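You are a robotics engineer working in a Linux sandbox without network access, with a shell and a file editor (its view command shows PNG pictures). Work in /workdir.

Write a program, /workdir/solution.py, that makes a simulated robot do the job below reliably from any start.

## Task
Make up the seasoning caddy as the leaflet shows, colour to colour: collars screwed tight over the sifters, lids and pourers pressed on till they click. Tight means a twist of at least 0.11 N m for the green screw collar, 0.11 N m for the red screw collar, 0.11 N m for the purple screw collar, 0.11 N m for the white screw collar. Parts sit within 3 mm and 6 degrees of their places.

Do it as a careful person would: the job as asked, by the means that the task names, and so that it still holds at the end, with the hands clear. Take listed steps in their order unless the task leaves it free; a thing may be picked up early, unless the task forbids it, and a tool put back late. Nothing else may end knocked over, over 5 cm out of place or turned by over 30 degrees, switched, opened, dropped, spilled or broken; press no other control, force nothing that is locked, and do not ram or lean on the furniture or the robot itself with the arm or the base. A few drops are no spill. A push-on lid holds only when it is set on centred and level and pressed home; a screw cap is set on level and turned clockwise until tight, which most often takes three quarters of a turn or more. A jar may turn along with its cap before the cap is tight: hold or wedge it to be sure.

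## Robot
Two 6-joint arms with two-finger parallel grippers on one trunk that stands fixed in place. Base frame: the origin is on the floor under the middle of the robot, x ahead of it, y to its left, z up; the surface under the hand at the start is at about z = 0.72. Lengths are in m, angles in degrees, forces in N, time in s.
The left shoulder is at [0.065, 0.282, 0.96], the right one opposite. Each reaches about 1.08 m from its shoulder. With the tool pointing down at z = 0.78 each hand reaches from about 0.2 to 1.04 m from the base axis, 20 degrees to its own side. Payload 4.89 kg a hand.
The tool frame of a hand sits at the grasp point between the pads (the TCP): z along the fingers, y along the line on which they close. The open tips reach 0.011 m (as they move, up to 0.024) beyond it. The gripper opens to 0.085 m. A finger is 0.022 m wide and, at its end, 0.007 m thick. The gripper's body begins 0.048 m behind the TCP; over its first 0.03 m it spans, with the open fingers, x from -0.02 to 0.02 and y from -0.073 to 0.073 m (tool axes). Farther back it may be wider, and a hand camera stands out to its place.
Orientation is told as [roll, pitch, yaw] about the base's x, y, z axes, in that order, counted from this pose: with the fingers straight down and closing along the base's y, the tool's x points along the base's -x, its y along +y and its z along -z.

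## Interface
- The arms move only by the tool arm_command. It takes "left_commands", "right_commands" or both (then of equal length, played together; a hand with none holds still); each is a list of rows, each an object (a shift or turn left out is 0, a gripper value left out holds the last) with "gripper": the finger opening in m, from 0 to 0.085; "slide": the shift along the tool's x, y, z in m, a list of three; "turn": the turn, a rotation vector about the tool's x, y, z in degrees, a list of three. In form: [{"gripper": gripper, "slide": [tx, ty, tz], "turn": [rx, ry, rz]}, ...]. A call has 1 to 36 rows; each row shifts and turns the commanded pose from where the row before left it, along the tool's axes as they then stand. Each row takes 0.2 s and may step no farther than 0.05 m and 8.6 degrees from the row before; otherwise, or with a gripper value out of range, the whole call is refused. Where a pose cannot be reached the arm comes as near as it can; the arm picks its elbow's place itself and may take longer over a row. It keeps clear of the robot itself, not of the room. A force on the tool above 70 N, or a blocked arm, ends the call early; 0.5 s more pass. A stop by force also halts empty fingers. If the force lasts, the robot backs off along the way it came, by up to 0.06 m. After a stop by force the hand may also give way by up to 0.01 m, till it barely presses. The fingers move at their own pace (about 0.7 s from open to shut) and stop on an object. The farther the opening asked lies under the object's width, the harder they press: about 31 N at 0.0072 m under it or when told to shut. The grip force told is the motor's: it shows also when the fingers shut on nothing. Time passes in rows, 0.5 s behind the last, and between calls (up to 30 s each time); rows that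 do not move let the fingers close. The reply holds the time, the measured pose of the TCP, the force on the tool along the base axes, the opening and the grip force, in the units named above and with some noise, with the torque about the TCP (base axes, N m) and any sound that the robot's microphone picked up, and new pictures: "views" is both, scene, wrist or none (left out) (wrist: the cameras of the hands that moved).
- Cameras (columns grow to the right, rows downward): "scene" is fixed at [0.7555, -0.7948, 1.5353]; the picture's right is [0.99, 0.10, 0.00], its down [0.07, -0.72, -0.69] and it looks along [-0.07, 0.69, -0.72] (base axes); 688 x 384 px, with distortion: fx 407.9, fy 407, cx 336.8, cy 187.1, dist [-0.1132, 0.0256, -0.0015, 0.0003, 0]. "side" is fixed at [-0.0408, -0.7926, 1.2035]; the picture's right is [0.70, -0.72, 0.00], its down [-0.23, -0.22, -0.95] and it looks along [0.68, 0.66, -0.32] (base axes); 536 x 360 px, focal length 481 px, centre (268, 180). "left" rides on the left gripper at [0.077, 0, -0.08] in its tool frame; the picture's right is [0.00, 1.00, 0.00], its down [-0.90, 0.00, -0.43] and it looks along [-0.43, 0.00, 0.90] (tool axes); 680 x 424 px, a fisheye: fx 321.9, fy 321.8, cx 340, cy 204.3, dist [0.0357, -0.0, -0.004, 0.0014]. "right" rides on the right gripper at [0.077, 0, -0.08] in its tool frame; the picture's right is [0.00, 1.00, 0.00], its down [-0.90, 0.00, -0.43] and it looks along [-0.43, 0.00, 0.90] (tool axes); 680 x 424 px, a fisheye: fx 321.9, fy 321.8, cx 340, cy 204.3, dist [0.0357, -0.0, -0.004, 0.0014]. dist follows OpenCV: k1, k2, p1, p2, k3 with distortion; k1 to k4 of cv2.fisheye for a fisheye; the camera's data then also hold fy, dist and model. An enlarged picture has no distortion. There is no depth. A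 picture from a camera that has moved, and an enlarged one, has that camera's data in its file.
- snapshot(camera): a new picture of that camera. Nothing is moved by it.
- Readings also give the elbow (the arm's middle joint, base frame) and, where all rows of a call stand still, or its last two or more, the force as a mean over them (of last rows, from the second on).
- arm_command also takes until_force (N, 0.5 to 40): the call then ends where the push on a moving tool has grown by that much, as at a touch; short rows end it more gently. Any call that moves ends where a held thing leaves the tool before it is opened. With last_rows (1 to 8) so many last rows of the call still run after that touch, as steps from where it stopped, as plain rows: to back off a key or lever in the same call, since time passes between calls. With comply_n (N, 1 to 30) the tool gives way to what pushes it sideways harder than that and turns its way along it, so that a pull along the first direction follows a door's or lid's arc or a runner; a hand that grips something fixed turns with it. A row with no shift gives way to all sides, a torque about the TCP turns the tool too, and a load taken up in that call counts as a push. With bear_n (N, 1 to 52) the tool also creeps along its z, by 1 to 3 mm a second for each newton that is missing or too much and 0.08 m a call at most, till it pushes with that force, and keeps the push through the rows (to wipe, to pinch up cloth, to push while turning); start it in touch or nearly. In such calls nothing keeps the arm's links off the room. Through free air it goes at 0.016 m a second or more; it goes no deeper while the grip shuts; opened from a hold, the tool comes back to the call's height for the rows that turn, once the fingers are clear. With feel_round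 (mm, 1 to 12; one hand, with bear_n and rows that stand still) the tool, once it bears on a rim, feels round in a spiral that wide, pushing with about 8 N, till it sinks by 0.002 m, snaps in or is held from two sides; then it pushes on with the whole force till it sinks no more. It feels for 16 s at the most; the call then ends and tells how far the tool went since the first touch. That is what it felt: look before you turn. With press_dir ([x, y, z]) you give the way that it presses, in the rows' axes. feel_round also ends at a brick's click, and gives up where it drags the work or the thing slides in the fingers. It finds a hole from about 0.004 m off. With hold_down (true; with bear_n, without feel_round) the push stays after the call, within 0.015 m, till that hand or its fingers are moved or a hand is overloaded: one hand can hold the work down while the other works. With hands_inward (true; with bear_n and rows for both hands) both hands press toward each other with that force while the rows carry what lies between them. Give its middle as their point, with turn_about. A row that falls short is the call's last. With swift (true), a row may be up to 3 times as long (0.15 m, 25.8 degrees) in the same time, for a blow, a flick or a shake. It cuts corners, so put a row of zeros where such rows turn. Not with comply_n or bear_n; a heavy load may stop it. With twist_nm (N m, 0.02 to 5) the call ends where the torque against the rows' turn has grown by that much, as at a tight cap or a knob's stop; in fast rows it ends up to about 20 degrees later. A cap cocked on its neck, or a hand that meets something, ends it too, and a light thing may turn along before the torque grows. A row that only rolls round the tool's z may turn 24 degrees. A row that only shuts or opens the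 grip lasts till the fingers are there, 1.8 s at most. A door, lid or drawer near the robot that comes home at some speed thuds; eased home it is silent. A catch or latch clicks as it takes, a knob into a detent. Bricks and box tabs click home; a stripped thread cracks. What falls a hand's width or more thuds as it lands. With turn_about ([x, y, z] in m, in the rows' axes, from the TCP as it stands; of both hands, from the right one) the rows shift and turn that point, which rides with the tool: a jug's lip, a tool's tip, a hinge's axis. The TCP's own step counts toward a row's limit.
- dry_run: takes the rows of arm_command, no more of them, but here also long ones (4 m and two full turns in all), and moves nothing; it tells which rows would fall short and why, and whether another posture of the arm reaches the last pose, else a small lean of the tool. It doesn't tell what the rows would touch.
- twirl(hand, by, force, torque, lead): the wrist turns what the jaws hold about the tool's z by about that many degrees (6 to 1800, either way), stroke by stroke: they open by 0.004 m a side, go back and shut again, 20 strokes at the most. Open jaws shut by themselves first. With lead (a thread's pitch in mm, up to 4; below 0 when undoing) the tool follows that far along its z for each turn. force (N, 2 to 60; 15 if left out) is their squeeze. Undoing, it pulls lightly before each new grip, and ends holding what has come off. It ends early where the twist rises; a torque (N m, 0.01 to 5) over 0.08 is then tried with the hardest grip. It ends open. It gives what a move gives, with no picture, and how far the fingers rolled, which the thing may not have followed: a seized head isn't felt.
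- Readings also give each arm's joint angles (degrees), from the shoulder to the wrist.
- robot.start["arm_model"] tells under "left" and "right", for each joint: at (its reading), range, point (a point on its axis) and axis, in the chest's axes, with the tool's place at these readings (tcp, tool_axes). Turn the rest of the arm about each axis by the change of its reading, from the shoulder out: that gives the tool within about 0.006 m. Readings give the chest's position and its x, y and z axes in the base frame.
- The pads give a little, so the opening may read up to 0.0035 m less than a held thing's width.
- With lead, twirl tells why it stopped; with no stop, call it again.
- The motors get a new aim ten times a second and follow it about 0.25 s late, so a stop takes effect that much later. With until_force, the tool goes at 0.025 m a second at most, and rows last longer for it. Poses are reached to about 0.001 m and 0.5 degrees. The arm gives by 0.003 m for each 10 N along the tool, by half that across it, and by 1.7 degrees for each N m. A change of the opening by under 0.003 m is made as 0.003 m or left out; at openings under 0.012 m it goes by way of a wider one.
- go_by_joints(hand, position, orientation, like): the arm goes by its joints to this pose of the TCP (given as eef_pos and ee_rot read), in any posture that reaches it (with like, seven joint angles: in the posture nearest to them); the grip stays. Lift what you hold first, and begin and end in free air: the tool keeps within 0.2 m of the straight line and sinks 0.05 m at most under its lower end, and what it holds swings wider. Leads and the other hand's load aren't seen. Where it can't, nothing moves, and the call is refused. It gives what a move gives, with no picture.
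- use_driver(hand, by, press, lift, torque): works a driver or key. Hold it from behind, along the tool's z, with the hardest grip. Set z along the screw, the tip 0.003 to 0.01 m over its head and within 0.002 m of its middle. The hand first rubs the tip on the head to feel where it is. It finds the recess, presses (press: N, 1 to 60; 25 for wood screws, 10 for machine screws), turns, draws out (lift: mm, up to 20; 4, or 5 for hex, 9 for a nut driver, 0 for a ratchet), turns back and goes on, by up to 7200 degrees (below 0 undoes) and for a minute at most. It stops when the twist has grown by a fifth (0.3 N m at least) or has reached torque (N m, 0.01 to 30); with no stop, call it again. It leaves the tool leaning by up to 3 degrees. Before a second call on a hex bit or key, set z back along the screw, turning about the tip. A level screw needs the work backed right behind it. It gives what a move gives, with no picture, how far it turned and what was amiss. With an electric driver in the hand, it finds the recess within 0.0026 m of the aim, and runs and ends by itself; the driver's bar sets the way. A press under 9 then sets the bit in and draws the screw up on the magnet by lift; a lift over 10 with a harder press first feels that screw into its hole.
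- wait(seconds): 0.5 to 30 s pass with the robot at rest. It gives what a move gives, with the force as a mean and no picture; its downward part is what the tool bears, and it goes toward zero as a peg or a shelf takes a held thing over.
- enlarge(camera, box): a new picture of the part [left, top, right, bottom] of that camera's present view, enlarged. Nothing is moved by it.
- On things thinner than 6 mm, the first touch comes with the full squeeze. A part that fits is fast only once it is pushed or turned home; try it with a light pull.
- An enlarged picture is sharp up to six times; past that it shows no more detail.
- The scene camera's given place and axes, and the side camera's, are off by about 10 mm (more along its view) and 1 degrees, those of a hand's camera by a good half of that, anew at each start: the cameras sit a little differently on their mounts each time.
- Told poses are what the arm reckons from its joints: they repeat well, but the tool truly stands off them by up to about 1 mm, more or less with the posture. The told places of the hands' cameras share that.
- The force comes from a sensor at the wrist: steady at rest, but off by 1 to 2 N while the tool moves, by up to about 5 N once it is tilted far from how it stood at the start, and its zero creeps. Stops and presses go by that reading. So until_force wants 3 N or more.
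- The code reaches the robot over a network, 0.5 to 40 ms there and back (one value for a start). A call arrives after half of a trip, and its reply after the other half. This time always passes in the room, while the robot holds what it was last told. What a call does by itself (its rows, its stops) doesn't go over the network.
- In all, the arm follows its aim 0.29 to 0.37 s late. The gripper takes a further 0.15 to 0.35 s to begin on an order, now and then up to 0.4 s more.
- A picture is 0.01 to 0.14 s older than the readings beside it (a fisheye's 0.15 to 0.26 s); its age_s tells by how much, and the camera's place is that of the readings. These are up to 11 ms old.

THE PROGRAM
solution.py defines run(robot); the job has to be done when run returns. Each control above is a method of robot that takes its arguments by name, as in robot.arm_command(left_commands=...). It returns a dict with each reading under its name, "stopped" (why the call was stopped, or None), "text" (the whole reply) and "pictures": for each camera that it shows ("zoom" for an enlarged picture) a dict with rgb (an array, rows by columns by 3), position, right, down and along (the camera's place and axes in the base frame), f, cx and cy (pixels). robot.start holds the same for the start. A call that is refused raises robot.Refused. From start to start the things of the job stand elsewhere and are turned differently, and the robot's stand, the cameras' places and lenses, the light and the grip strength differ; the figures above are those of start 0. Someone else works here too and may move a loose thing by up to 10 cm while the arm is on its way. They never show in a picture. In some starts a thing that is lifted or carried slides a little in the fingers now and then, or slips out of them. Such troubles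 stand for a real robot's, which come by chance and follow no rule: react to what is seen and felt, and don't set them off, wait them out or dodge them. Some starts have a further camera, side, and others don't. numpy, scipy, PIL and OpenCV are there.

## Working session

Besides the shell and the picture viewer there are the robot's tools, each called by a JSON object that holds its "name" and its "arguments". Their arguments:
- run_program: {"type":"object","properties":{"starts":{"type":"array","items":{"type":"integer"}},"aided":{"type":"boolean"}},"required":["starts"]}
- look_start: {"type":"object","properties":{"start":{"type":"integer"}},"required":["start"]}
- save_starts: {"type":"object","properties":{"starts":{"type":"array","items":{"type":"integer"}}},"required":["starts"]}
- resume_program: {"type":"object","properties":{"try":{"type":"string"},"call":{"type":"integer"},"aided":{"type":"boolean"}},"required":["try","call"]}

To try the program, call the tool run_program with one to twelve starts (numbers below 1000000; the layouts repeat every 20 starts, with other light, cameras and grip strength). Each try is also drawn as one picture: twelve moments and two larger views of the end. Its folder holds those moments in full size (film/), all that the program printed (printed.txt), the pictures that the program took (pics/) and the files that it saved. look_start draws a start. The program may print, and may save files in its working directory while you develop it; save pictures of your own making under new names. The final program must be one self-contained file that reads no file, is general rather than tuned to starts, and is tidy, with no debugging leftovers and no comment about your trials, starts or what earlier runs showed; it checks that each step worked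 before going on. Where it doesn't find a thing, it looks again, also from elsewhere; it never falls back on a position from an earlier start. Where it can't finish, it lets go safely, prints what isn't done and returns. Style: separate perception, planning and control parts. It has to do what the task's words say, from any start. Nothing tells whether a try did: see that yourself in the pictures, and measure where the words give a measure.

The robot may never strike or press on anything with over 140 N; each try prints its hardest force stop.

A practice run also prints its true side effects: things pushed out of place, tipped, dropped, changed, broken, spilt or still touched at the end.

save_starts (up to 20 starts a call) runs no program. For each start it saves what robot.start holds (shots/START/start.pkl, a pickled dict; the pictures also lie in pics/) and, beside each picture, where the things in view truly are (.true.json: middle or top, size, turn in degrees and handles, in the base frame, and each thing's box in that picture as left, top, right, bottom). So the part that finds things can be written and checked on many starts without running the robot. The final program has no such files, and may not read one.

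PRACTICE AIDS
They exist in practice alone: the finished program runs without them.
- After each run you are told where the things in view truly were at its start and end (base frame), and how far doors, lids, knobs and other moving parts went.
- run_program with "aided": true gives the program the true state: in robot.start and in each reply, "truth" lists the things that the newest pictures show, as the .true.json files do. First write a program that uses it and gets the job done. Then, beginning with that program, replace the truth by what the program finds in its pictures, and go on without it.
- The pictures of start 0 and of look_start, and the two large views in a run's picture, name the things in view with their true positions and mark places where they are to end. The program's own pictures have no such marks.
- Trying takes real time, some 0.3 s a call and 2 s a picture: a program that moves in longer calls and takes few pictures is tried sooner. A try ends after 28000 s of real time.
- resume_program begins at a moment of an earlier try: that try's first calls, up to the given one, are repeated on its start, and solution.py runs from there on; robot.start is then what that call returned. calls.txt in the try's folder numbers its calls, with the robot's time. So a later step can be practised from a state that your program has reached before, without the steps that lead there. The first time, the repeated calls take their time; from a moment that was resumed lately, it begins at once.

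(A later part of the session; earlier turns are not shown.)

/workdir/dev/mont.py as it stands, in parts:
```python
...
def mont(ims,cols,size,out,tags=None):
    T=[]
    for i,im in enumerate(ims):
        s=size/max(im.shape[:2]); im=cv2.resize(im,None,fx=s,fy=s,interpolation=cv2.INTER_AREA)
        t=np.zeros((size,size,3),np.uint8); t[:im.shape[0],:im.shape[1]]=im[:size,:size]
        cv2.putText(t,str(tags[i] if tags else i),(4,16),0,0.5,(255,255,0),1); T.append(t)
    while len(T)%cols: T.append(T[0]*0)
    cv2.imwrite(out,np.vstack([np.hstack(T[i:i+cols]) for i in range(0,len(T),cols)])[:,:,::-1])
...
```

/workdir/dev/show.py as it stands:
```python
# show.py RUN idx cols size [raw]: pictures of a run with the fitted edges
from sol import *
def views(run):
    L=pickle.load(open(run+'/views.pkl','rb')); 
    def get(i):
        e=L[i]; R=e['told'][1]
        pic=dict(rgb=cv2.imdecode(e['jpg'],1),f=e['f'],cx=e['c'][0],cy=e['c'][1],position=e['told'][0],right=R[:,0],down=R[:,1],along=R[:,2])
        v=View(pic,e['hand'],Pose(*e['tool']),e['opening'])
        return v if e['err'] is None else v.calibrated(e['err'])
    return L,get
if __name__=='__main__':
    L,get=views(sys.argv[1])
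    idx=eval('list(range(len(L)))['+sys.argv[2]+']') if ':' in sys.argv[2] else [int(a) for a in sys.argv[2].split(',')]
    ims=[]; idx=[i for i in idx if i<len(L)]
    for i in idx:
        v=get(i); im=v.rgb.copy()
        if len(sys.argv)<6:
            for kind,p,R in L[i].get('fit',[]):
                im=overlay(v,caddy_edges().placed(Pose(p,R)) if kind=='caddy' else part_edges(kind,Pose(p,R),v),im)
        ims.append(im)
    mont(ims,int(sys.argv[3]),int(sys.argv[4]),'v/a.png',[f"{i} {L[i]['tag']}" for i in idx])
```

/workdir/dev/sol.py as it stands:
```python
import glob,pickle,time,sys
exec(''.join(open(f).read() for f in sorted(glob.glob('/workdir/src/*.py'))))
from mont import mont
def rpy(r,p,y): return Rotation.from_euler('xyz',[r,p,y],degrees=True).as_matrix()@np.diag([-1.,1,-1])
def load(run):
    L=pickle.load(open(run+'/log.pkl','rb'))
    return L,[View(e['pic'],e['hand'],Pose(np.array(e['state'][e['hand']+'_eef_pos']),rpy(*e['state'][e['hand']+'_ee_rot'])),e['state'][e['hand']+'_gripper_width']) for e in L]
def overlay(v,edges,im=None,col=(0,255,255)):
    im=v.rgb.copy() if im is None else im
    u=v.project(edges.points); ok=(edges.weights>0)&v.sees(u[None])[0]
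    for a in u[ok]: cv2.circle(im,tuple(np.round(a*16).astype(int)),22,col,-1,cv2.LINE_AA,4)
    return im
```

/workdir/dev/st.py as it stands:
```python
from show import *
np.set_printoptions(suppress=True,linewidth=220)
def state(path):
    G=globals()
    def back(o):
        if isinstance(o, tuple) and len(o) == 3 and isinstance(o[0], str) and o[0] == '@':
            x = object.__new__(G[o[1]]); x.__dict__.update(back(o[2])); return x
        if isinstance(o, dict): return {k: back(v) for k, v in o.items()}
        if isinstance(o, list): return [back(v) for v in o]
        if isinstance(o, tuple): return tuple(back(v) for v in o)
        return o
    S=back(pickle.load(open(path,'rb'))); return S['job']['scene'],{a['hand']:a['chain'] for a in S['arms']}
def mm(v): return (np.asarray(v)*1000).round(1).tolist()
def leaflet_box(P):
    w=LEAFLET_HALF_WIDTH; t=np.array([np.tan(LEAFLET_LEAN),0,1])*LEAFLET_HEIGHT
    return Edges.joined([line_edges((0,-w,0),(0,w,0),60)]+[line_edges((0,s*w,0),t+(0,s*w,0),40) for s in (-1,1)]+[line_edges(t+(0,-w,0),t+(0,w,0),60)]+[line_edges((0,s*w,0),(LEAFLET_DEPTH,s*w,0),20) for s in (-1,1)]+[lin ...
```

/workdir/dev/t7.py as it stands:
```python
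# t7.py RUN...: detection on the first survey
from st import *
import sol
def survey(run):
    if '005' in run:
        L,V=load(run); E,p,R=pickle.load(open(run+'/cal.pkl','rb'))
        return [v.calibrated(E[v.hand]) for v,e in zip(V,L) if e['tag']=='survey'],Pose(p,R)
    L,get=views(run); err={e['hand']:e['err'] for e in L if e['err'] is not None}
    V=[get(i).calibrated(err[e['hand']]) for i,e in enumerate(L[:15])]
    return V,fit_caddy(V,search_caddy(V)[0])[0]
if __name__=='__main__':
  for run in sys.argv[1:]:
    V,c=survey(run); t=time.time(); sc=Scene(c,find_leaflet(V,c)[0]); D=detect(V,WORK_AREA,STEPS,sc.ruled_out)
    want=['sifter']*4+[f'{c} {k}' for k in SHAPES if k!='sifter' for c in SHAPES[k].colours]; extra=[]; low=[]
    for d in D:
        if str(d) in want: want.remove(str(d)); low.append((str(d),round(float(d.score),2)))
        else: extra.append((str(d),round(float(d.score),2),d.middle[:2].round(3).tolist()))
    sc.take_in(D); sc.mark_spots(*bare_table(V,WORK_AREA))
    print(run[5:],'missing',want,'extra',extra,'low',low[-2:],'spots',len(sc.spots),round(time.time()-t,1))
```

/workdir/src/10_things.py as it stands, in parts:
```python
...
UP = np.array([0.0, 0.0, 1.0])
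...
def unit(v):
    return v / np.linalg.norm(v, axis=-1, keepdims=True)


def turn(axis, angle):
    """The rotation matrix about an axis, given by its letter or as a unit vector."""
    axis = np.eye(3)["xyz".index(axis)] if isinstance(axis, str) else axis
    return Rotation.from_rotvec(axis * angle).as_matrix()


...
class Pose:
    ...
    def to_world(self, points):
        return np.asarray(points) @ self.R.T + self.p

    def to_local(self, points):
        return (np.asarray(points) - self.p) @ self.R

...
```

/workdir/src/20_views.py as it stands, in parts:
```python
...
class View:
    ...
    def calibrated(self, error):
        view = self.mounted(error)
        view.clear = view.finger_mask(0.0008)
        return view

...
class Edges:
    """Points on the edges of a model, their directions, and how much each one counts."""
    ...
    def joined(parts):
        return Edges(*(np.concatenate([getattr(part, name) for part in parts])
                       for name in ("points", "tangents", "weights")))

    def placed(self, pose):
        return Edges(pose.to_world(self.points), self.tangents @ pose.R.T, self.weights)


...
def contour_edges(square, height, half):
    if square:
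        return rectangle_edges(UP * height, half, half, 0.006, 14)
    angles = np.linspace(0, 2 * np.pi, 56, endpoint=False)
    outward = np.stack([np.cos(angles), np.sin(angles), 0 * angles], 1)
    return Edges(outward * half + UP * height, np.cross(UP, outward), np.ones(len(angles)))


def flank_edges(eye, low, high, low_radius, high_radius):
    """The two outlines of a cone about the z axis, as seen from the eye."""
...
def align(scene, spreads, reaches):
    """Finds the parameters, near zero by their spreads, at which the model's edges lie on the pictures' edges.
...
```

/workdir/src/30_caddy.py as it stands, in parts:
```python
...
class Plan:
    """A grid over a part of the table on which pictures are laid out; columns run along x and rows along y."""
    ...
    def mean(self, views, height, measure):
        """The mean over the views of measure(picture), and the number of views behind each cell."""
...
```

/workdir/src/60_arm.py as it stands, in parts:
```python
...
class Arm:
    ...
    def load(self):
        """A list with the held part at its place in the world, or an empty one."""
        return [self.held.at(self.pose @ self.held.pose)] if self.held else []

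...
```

View /workdir/v/a.png

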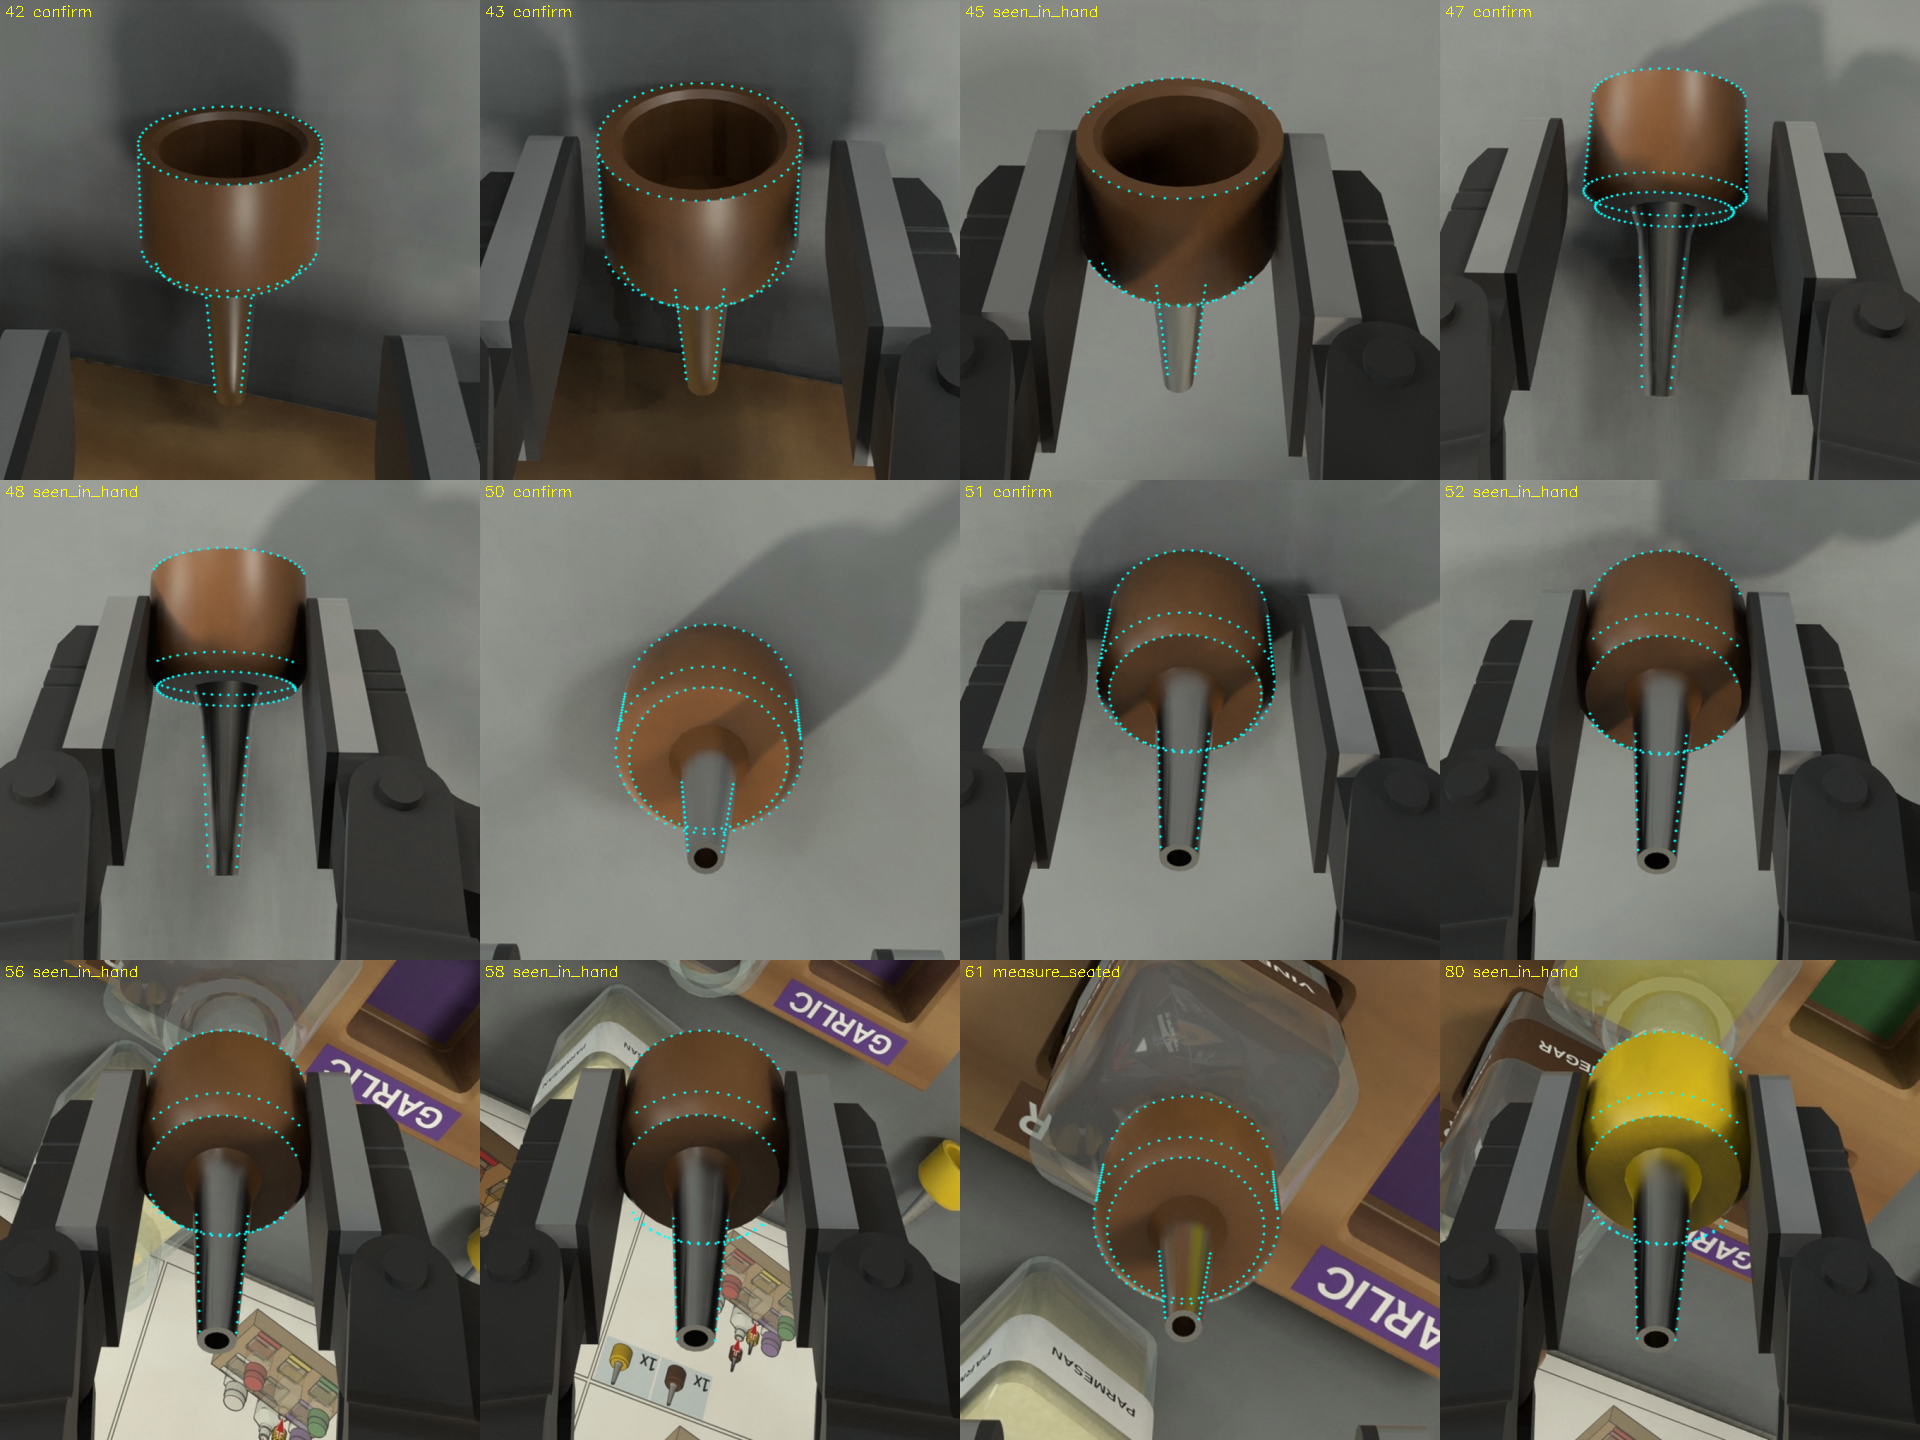

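```bash
cd /workdir && cat > dev/pfit.py <<'EOF'
from st import *
import glob
items=[]
for run in sorted(glob.glob('runs/022_*')):
    L,get=views(run); n=0
    for i,e in enumerate(L):
        for kind,p,R in e.get('fit',[])[-1:]:
            if kind=='pourer' and e['tag']=='confirm': items.append((run,i,get(i),Pose(p,R)))
print(len(items), sum(it[3].R[2,2]>.5 for it in items))
items=[it for it in items if it[3].R[2,2]>.5][::2]+[it for it in items if it[3].R[2,2]<.5][::8]
names='R footz tipz tipR holeR shz shR baseR basez bore s0 s1'.split()
p0=np.array([14,0,48.5,2.3,1.5,19.3,13.2,5.5,20.2,10.3,3.7,2.3])/1000
def edges(P,pose,view):
    R,footz,tipz,tipR,holeR,shz,shR,baseR,basez,bore,s0,s1=P
    eye=pose.to_local(view.camera.p); parts=[]
    def ring(z,r,rule):
        e=contour_edges(False,z,r); out=e.points*(1,1,0)/r; f=(unit(eye-e.points)*out).sum(1); e.weights=1.0*rule(f)*np.ones(56); parts.append(e)
    ring(footz,R,lambda f:(f>.08)|(eye[2]<0))
    ring(footz,bore,lambda f:eye[2]<-.01)
    ring(tipz,tipR,lambda f:(f<-.08)*(eye[2]>tipz)|(f>.08)*(eye[2]<tipz))
    ring(tipz,holeR,lambda f:eye[2]>tipz+.02)
    ring(shz,shR,lambda f:(f<-.1)*(eye[2]>.04)|(f>.1)*(eye[2]<0.0))
    ring(basez,baseR,lambda f:(f>.1)*(eye[2]>.04))
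    parts+=[flank_edges(eye,.002,.016,R,R),flank_edges(eye,.032,.047,s0,s1)]
    return Edges.joined(parts).placed(pose)
def pose(it,x):
    P=it[3]; R=turn('z',x[2]); m=P.to_world(UP*.01); return Pose(m+(x[0],x[1],0)+R@(P.p-m),R@P.R)
X=np.zeros((len(items),3)); P=p0.copy()
for rnd in range(5):
    Q=[]
    for k,it in enumerate(items):
        x,q=align(lambda x:[(it[2],edges(P,pose(it,X[k]+x),it[2]))],(.003,.003,.05*(it[3].R[2,2]<.5)),(.0015,.001,.0007,.0005)); X[k]+=x; Q.append(q)
    good=[k for k in range(len(items)) if Q[k]>.5]
    d,q=align(lambda d:[(items[k][2],edges(P+d,pose(items[k],X[k]),items[k][2])) for k in good],[.001]*len(P),(.001,.0007,.0005,.0004))
    P+=d; print(dict(zip(names,(P*1000).round(2).tolist())),round(q,2),np.round(Q,2).tolist())
mont([overlay(it[2],edges(P,pose(it,X[k]),it[2])) for k,it in enumerate(items)][::max(1,len(items)//12)][:12],4,480,'v/a.png',None)
EOF
PYTHONPATH=$PYTHONPATH:dev python3 dev/pfit.py
```

```text
110 19
{'R': 14.12, 'footz': 0.14, 'tipz': 48.48, 'tipR': 2.39, 'holeR': 1.5, 'shz': 18.21, 'shR': 13.87, 'baseR': 5.93, 'basez': 20.39, 'bore': 9.37, 's0': 3.77, 's1': 2.37} 0.74 [0.7, 0.77, 0.68, 0.67, 0.62, 0.77, 0.78, 0.74, 0.86, 0.82, 0.56, 0.76, 0.56, 0.15, 0.66, 0.69, 0.69, 0.67, 0.62, 0.68, 0.7, 0.69]
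{'R': 14.15, 'footz': 0.25, 'tipz': 48.46, 'tipR': 2.39, 'holeR': 1.5, 'shz': 17.8, 'shR': 14.05, 'baseR': 5.95, 'basez': 20.42, 'bore': 9.26, 's0': 3.79, 's1': 2.45} 0.78 [0.88, 0.95, 0.86, 0.95, 0.85, 0.85, 0.92, 0.72, 0.91, 0.89, 0.61, 0.75, 0.54, 0.14, 0.69, 0.78, 0.79, 0.88, 0.68, 0.66, 0.9, 0.86]
{'R': 14.17, 'footz': 0.33, 'tipz': 48.44, 'tipR': 2.39, 'holeR': 1.5, 'shz': 17.67, 'shR': 14.09, 'baseR': 5.96, 'basez': 20.44, 'bore': 9.24, 's0': 3.8, 's1': 2.51} 0.8 [0.9, 0.96, 0.88, 0.96, 0.88, 0.83, 0.91, 0.68, 0.86, 0.89, 0.65, 0.79, 0.57, 0.15, 0.75, 0.81, 0.85, 0.92, 0.9, 0.83, 0.85, 0.8]
{'R': 14.18, 'footz': 0.36, 'tipz': 48.43, 'tipR': 2.39, 'holeR': 1.5, 'shz': 17.66, 'shR': 14.09, 'baseR': 5.97, 'basez': 20.45, 'bore': 9.21, 's0': 3.8, 's1': 2.52} 0.8 [0.9, 0.96, 0.88, 0.96, 0.88, 0.81, 0.89, 0.69, 0.84, 0.87, 0.65, 0.79, 0.6, 0.15, 0.74, 0.83, 0.84, 0.92, 0.9, 0.81, 0.82, 0.79]
{'R': 14.18, 'footz': 0.37, 'tipz': 48.43, 'tipR': 2.39, 'holeR': 1.5, 'shz': 17.66, 'shR': 14.09, 'baseR': 5.98, 'basez': 20.45, 'bore': 9.18, 's0': 3.8, 's1': 2.52} 0.8 [0.9, 0.96, 0.88, 0.96, 0.88, 0.81, 0.88, 0.7, 0.84, 0.87, 0.65, 0.81, 0.59, 0.15, 0.74, 0.84, 0.85, 0.92, 0.91, 0.81, 0.81, 0.79]
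```

View /workdir/v/a.png

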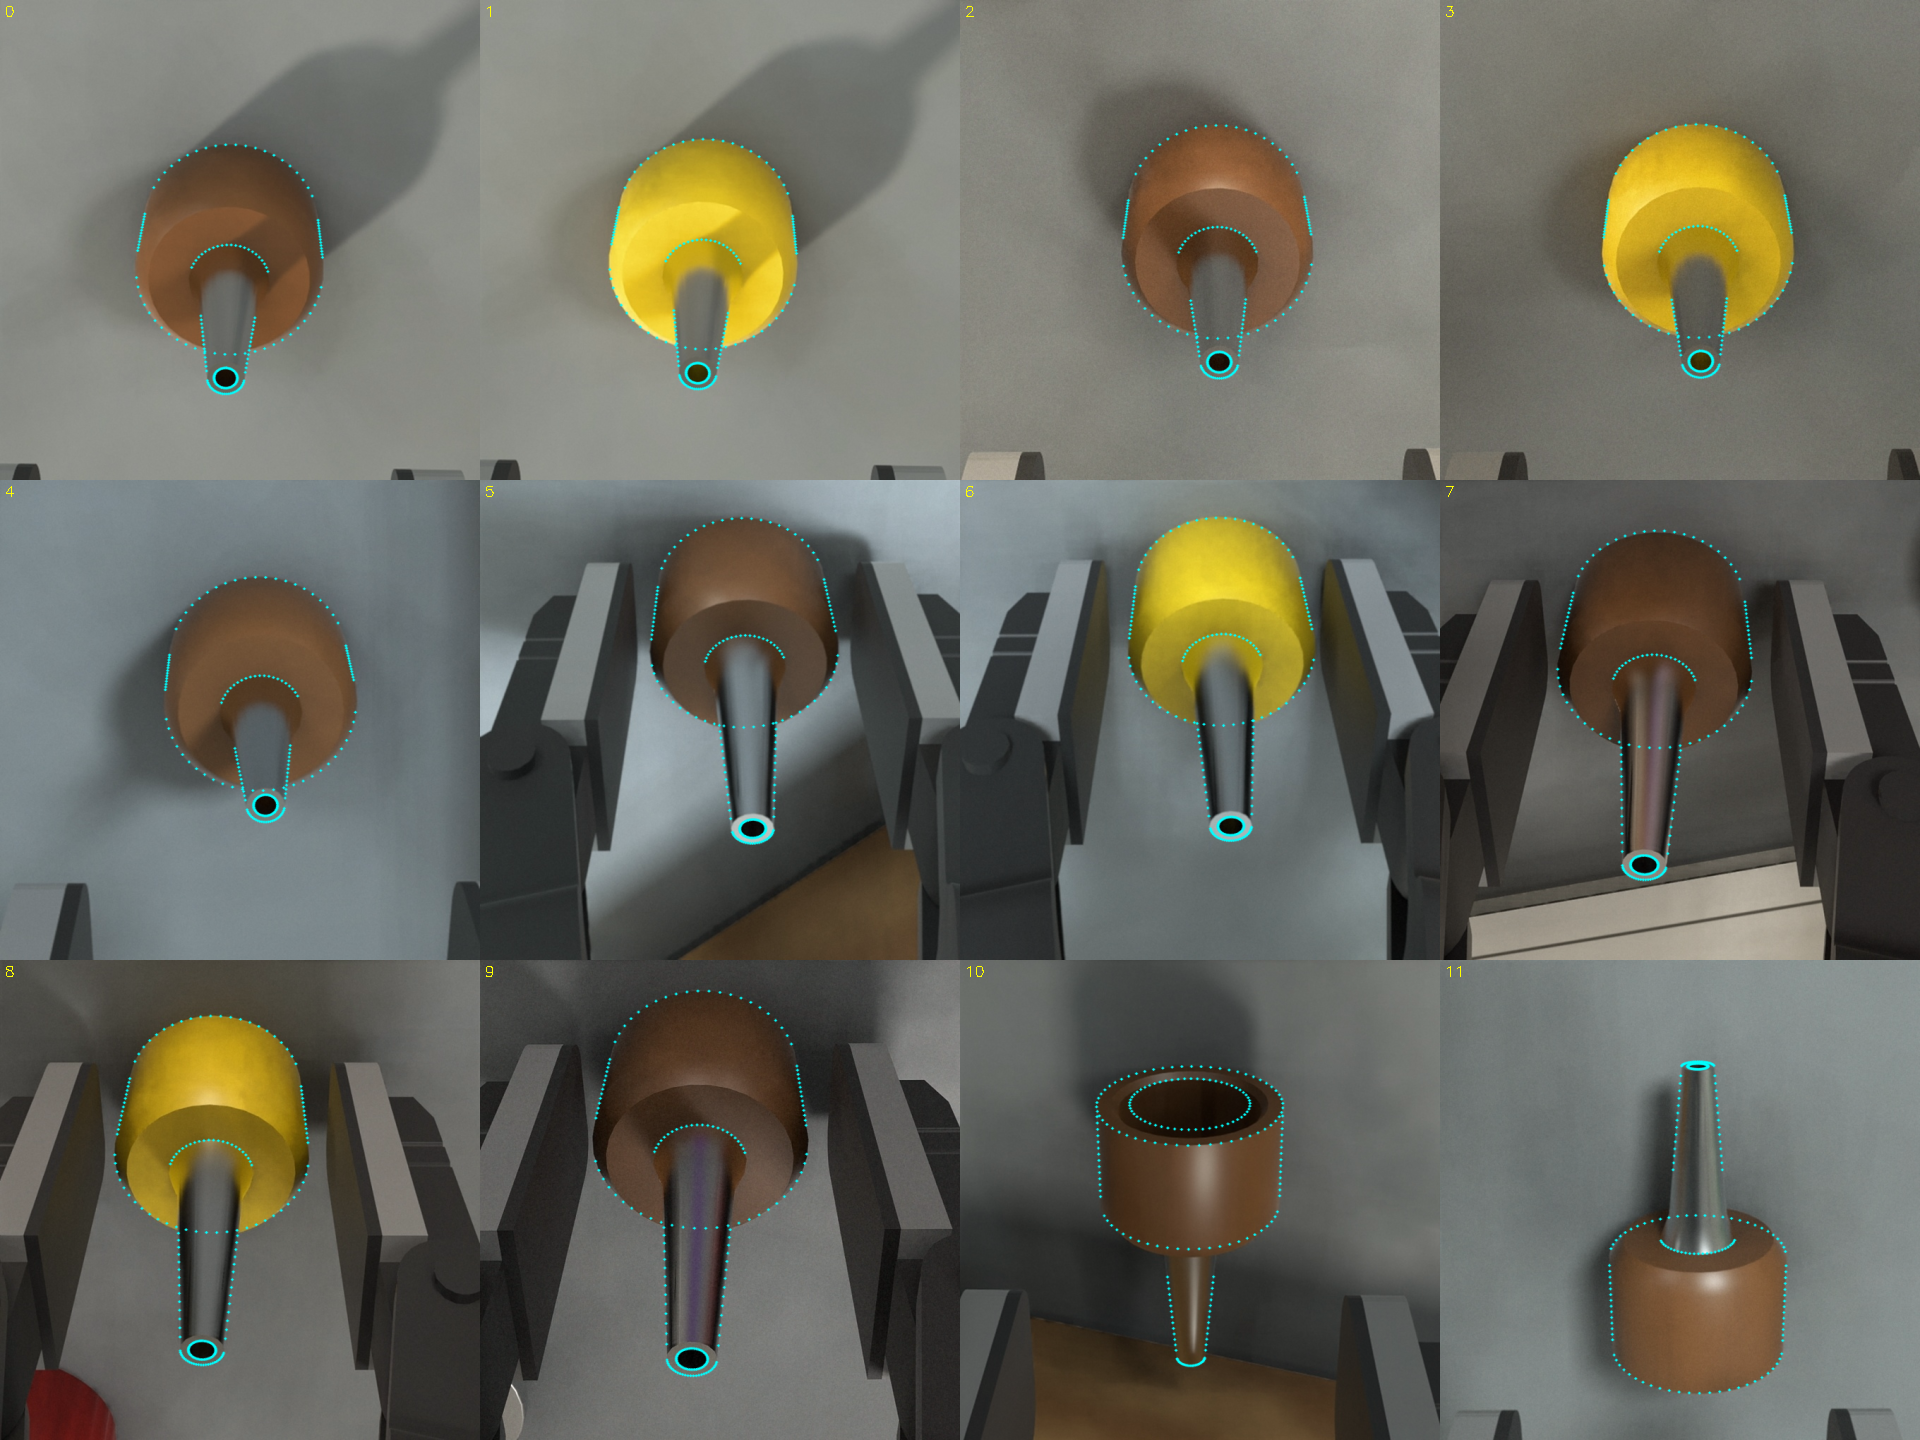

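```bash
cd /workdir && for s in 7 9 5; do echo "== $s"; sed -n '/fill pourer/,$p' runs/022_start$s/trace.txt | grep -v "^    " | cut -c1-170 | grep -v "^  loose" | head -34; grep -m1 "^  loose" runs/022_start$s/trace.txt | grep -oP "[a-z]+ pourer[^']*" | tr '\n' ';'; grep ^leaflet runs/022_start$s/trace.txt; done
```

```text
== 7
# 212.4 fill pourer brown
# 212.4 recover the brown pourer is not where it was
# 214.2 look_round [738.8, -321.3, 734.0]
# 228.1 recover the brown pourer is not where it was
# 228.1 look_round [738.9, -321.0, 734.0]
# 240.9 recover the brown pourer is not where it was
# 240.9 look_round [738.7, -320.9, 734.0]
# 254.7 recover the brown pourer is not where it was
# 254.7 look_round [738.8, -321.1, 734.0]
# 268.8 recover the brown pourer is not where it was
# 268.8 look_round [738.8, -321.2, 734.0]
# 282.4 recover the brown pourer is not where it was
# 282.4 look_round [738.7, -321.2, 734.0]
# 295.5 recover the brown pourer is not where it was
# 295.5 look_round [738.7, -321.1, 734.0]
# 309.3 withdraw
brown pourer(l) 0.739 -0.321 0.96;yellow pourer(l) 0.690 -0.212 0.91;leaflet [777.0, -201.4, 720.0] -0.1 q 0.71
== 9
# 220.8 fill pourer brown
# 220.8 take right brown pourer ([436.1, 141.2, 751.1], 93, 'lean', 35)
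 pic 42 table brown pourer [438.3, 117.0, 734.0] d [0.7, 0.3] 1.1 q 0.68
 pic 43 table brown pourer [438.4, 117.0, 734.0] d [0.1, -0.0] 0.8 q 0.7
 pic 44 hand brown pourer [10.3, 0.4, 28.1] d [0.0, 0.4, 0.0] [-0.0, 0.0, 0.3] q 0.82 w 0.0283
# 238.9 put_down right 
# 238.9 recover no room to put the brown pourer down
# 240.7 put_down right 
 pic 45 hand brown pourer [10.3, 0.4, 28.1] d [0.0, -0.0, 0.0] [0.0, -0.0, -0.2] q 0.66 w 0.0283
# 256.8 take right brown pourer ([354.1, -168.4, 751.3], 15, 'lean', 35)
 pic 46 table brown pourer [330.0, -172.6, 734.2] d [-0.4, 2.3] -0.3 q 0.77
 pic 47 table brown pourer [329.5, -172.6, 734.2] d [-0.5, -0.0] -0.1 q 0.77
 pic 48 hand brown pourer [10.8, 0.1, 28.1] d [0.0, 0.1, 0.0] [0.0, 0.0, -0.4] q 0.8 w 0.028
# 269.4 put_down right 
# 269.4 recover no room to put the brown pourer down
# 271.1 put_down right 
 pic 49 hand brown pourer [10.8, 0.0, 28.1] d [-0.0, -0.0, 0.0] [-0.0, -0.0, 0.0] q 0.82 w 0.028
# 290.4 take right brown pourer ([327.1, -165.6, 751.3], 155, 'lean', 35)
 pic 50 table brown pourer [349.4, -175.5, 734.2] d [0.1, 0.4] 0.1 q 0.68
 pic 51 table brown pourer [349.7, -175.6, 734.2] d [0.3, -0.1] 0.1 q 0.79
 pic 52 hand brown pourer [9.2, -0.0, 27.9] d [-0.3, -0.0, 0.0] [-0.0, 0.0, 0.5] q 0.8 w 0.028
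# 303.0 put_down right 
# 303.0 recover no room to put the brown pourer down
# 304.8 put_down right 
 pic 53 hand brown pourer [9.1, 0.3, 27.9] d [-0.1, 0.3, 0.0] [0.0, -0.0, -0.2] q 0.72 w 0.028
# 326.2 take right brown pourer ([352.6, -177.9, 751.3], -25, 'lean', 35)
 pic 54 table brown pourer [330.6, -167.6, 734.2] d [0.2, -0.0] 0.4 q 0.69
 pic 55 table brown pourer [330.3, -167.3, 734.2] d [-0.2, 0.3] -0.9 q 0.72
 pic 56 hand brown pourer [9.0, 0.1, 28.3] d [-0.2, 0.1, 0.0] [0.0, 0.0, -0.2] q 0.78 w 0.028
# 339.0 put_down right 
# 339.0 recover no room to put the brown pourer down
# 340.8 put_down right 
 pic 57 hand brown pourer [9.0, -0.1, 28.3] d [-0.0, -0.2, 0.0] [-0.0, 0.0, 0.2] q 0.81 w 0.0276
# 354.1 take right brown pourer ([354.1, -168.2, 751.3], 15, 'lean', 35)
yellow pourer(l) 0.673 -0.141 0.84;brown pourer(l) 0.437 0.127 0.76;leaflet [726.2, -49.7, 720.0] 0.4 q 0.64
== 5
# 222.3 fill pourer brown
# 222.3 take right brown pourer ([825.6, 132.3, 751.1], -29, 'lean', -35)
 pic 42 table brown pourer [847.9, 120.1, 734.0] d [1.0, -0.3] -1.2 q 0.54
 pic 43 table brown pourer [850.1, 119.3, 734.0] d [2.2, -0.7] 0.8 q 0.46
 pic 44 hand brown pourer [-7.9, 0.4, 23.8] d [2.6, 0.4, -4.7] [-0.5, -1.9, -0.7] q 0.65 w 0.0284
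# 237.7 put_down right 
# 237.7 recover no room to put the brown pourer down
# 240.1 put_down right 
 pic 45 hand brown pourer [-8.3, 0.4, 23.8] d [-0.4, -0.0, 0.0] [0.0, 0.0, 0.2] q 0.65 w 0.0281
# 256.4 take right brown pourer ([571.6, 169.3, 751.3], 51, 'lean', -35)
 pic 46 table brown pourer [587.2, 189.2, 734.2] d [0.2, 0.8] -0.4 q 0.67
 pic 47 table brown pourer [587.7, 189.1, 734.2] d [0.5, -0.1] -0.3 q 0.48
 pic 48 hand brown pourer [-9.1, 0.3, 27.6] d [0.8, 0.3, -1.2] [-0.5, 0.2, -0.7] q 0.74 w 0.0277
# 270.0 put_down right 
# 270.0 recover no room to put the brown pourer down
# 272.4 put_down right 
 pic 49 hand brown pourer [-9.0, 0.4, 27.6] d [0.1, 0.1, 0.0] [-0.0, 0.0, -0.3] q 0.77 w 0.0277
# 287.1 take right brown pourer ([585.2, 166.6, 751.3], 111, 'lean', -35)
 pic 50 table brown pourer [575.7, 190.8, 734.2] d [-0.6, 1.4] -1.0 q 0.58
 pic 51 table brown pourer [575.7, 190.8, 734.2] d [-0.1, 0.0] 1.4 q 0.5
 pic 52 hand brown pourer [-10.1, 0.0, 26.9] d [0.9, 0.0, -1.4] [-0.0, 0.3, -0.0] q 0.79 w 0.0277
# 299.9 put_down right 
 pic 53 hand brown pourer [-10.1, 0.1, 26.9] d [0.0, 0.0, 0.0] [-0.0, 0.0, -0.0] q 0.77 w 0.0277
# 318.0 take right brown pourer ([580.3, 180.0, 747.9], 105, 'lean', 0)
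 pic 54 table brown pourer [579.6, 179.6, 720.0] d [-0.6, -0.4] 0.0 q 0.51
 pic 55 table brown pourer [579.9, 179.8, 720.0] d [0.3, 0.2] 0.0 q 0.53
 pic 56 hand brown pourer [1.1, 0.1, 26.3] d [0.6, 0.1, -1.1] [-0.3, -0.4, -0.0] q 0.6 w 0.0284
 pic 57 caddy [678.8, -126.7] d [-0.0, -0.4] 0.0 q 0.99
 pic 58 hand brown pourer [1.0, 0.2, 26.3] d [-0.0, 0.1, 0.0] [0.0, 0.0, 0.0] q 0.59 w 0.0284
 pic 59 top brown cruet [718.8, -122.9, 730.0] d [-0.5, 0.1] 0.0 q 0.88
 pic 60 hand brown pourer [1.0, 0.2, 26.3] d [-0.0, -0.0, 0.0] [0.0, 0.0, 0.0] q 0.58 w 0.0284
 pic 61 top brown pourer [719.5, -122.5, 842.0] d [0.3, 0.5] 0.0 q 0.43
 pic 62 caddy [678.8, -126.7] d [0.1, 0.0] -0.0 q 0.98
 pic 63 top brown pourer [719.4, -122.4, 842.0] d [0.2, 0.6] 0.0 q 0.47
yellow pourer(l) 0.537 0.022 1.03;brown pourer(l) 0.838 0.125 0.94;leaflet [878.2, -50.1, 720.0] -0.1 q 0.69
```

```bash
cd /workdir && cat > dev/top.py <<'EOF'
# top.py RUN... : mosaic of first survey with the scene's things
from t7 import *
ims=[]
for run in sys.argv[1:]:
    L,get=views(run); err={e['hand']:e['err'] for e in L if e['err'] is not None}
    V=[get(i).calibrated(err[e['hand']]) for i,e in enumerate(L[:15])]
    plan=Plan((0.1,-0.85,1.1,0.45),0.002); im=plan.mean(V,0.01,lambda p:p)[0].astype(np.uint8).copy()
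    sc,_=state(run+'/s_survey.pkl')
    px=lambda p:tuple(((np.asarray(p)[:2]-plan.origin)/plan.step).astype(int))
    for s in sc.spots: cv2.circle(im,px(s),1,(0,255,0),-1)
    for t in sc.loose: cv2.circle(im,px(t.middle),15,(255,0,255) if t.kind=='pourer' else (0,255,255),1)
    ims.append(np.ascontiguousarray(im[::-1]))
n=4; rows=[np.hstack(ims[i:i+n]+[0*ims[0]]*(n-len(ims[i:i+n]))) for i in range(0,len(ims),n)]
cv2.imwrite('v/a.png',np.vstack(rows)[...,::-1])
EOF
PYTHONPATH=$PYTHONPATH:dev python3 dev/top.py runs/022_start{0,2,5,7,9,11,13,16}
```

```text
Traceback (most recent call last):
  File "/workdir/dev/top.py", line 6, in <module>
    V=[get(i).calibrated(err[e['hand']]) for i,e in enumerate(L[:15])]
                         ~~~^^^^^^^^^^^
KeyError: 'left'
```

View /workdir/v/a.png

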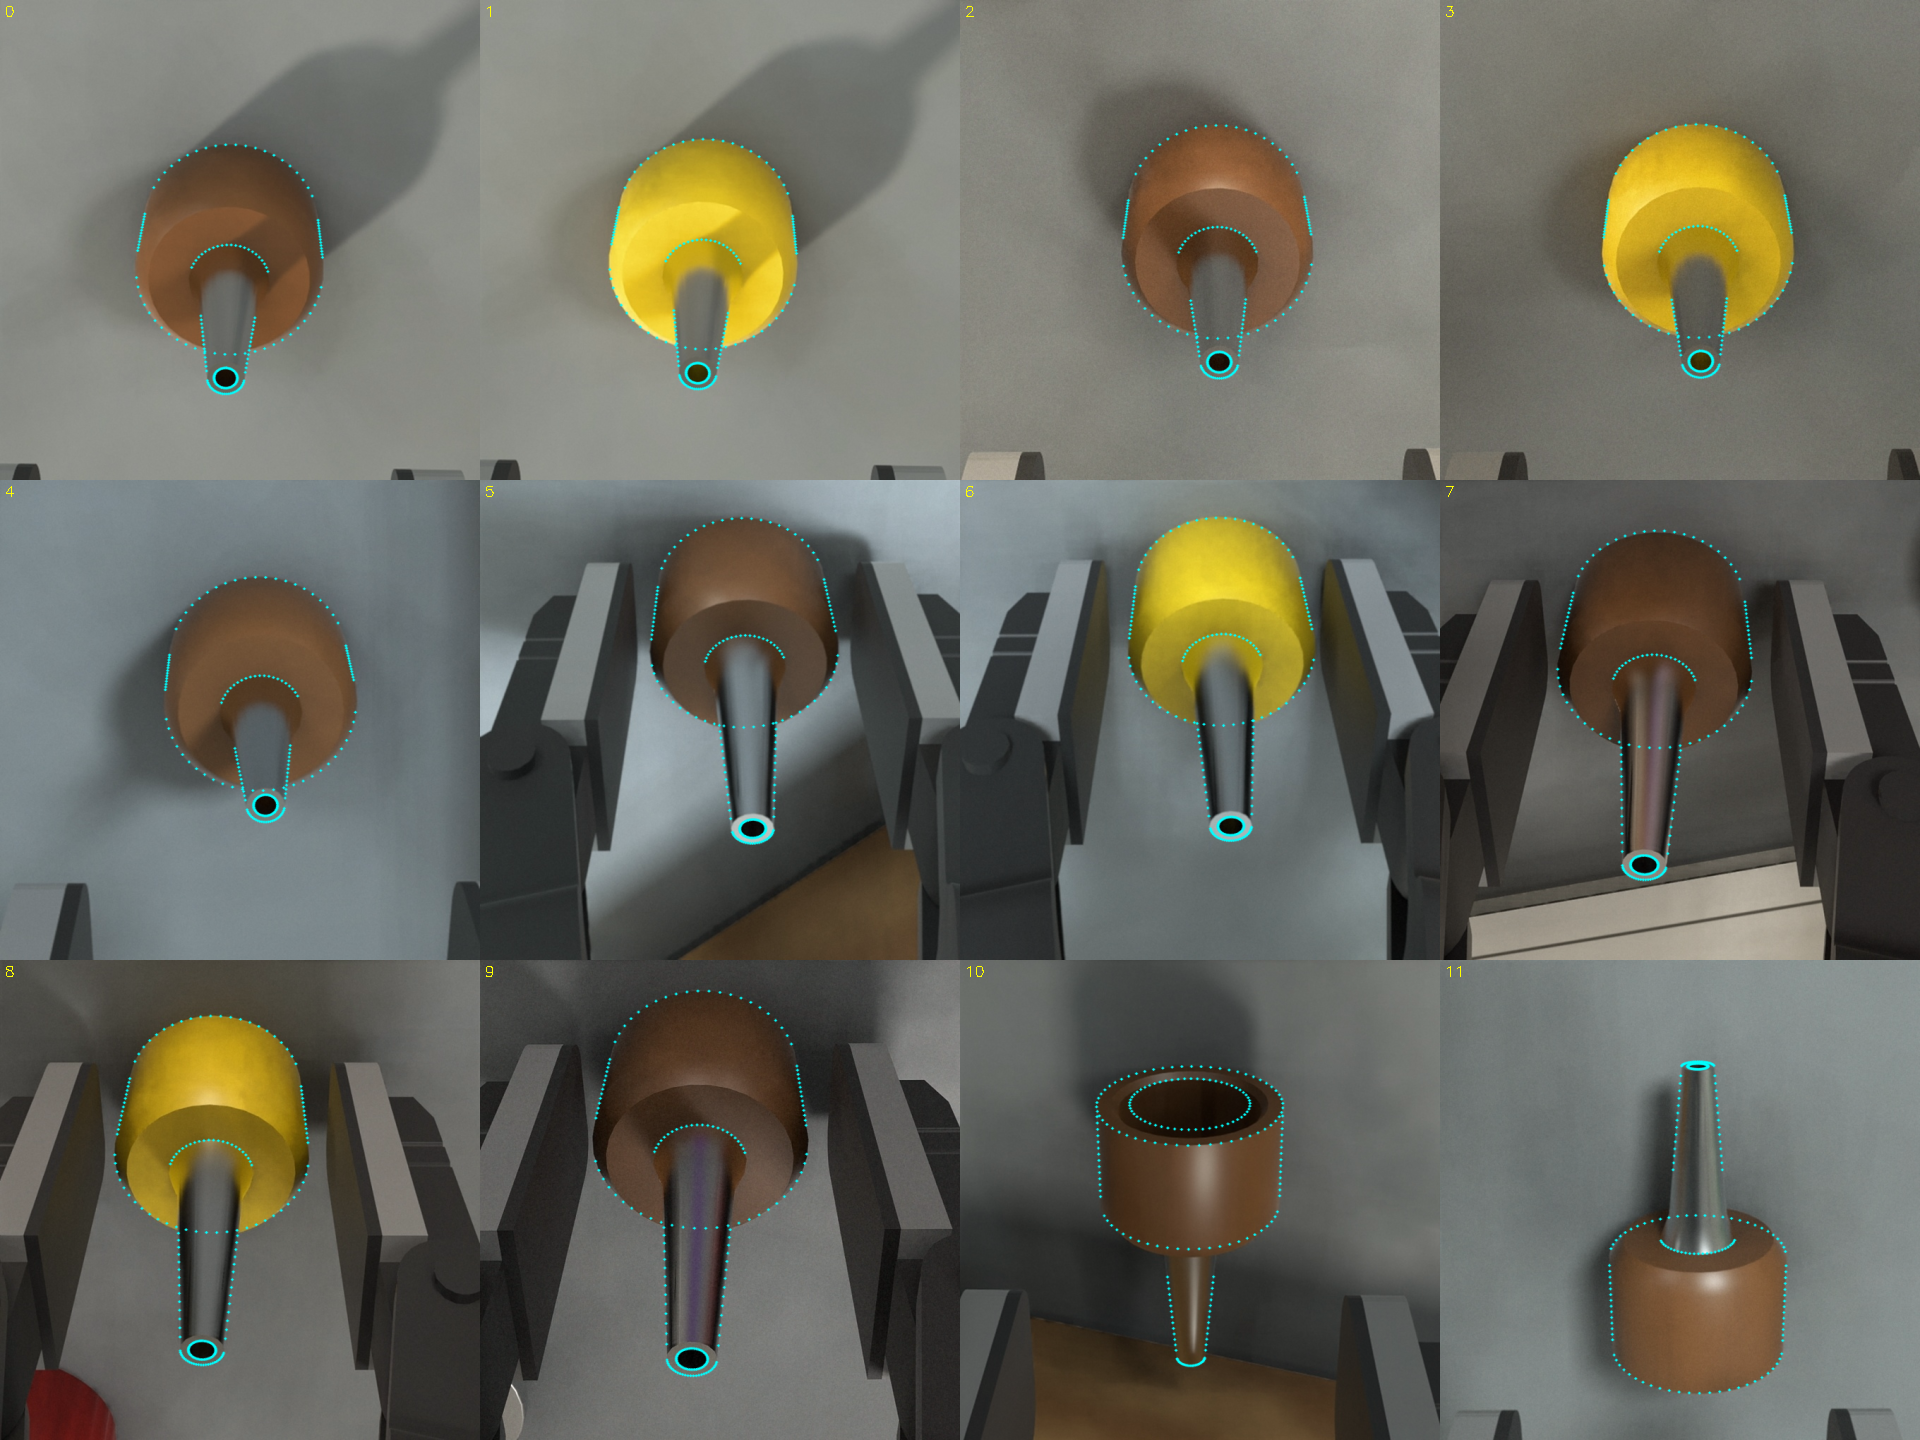

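```bash
cd /workdir && python3 - <<'EOF'
import re
s=open('dev/st.py').read()
s+='''
def mounts(run):
    S=pickle.load(open(run+'/s_survey.pkl','rb')); return {a['hand']:a['mount_error'] for a in S['arms']}
def survey_views(run):
    L,get=views(run); err=mounts(run)
    return [get(i).calibrated(err[e['hand']]) for i,e in enumerate(L[:15])]
'''
open('dev/st.py','w').write(s)
s=open('dev/top.py').read()
s=s.replace("""    L,get=views(run); err={e['hand']:e['err'] for e in L if e['err'] is not None}
    V=[get(i).calibrated(err[e['hand']]) for i,e in enumerate(L[:15])]
""","    V=survey_views(run)\n")
open('dev/top.py','w').write(s)
s=open('dev/t7.py').read()
s=s.replace("""    L,get=views(run); err={e['hand']:e['err'] for e in L if e['err'] is not None}
    V=[get(i).calibrated(err[e['hand']]) for i,e in enumerate(L[:15])]
""","    V=survey_views(run)\n")
open('dev/t7.py','w').write(s)
EOF
PYTHONPATH=$PYTHONPATH:dev python3 dev/top.py runs/022_start{0,2,5,7,9,11,13,16}
```

```text
(no output)
```

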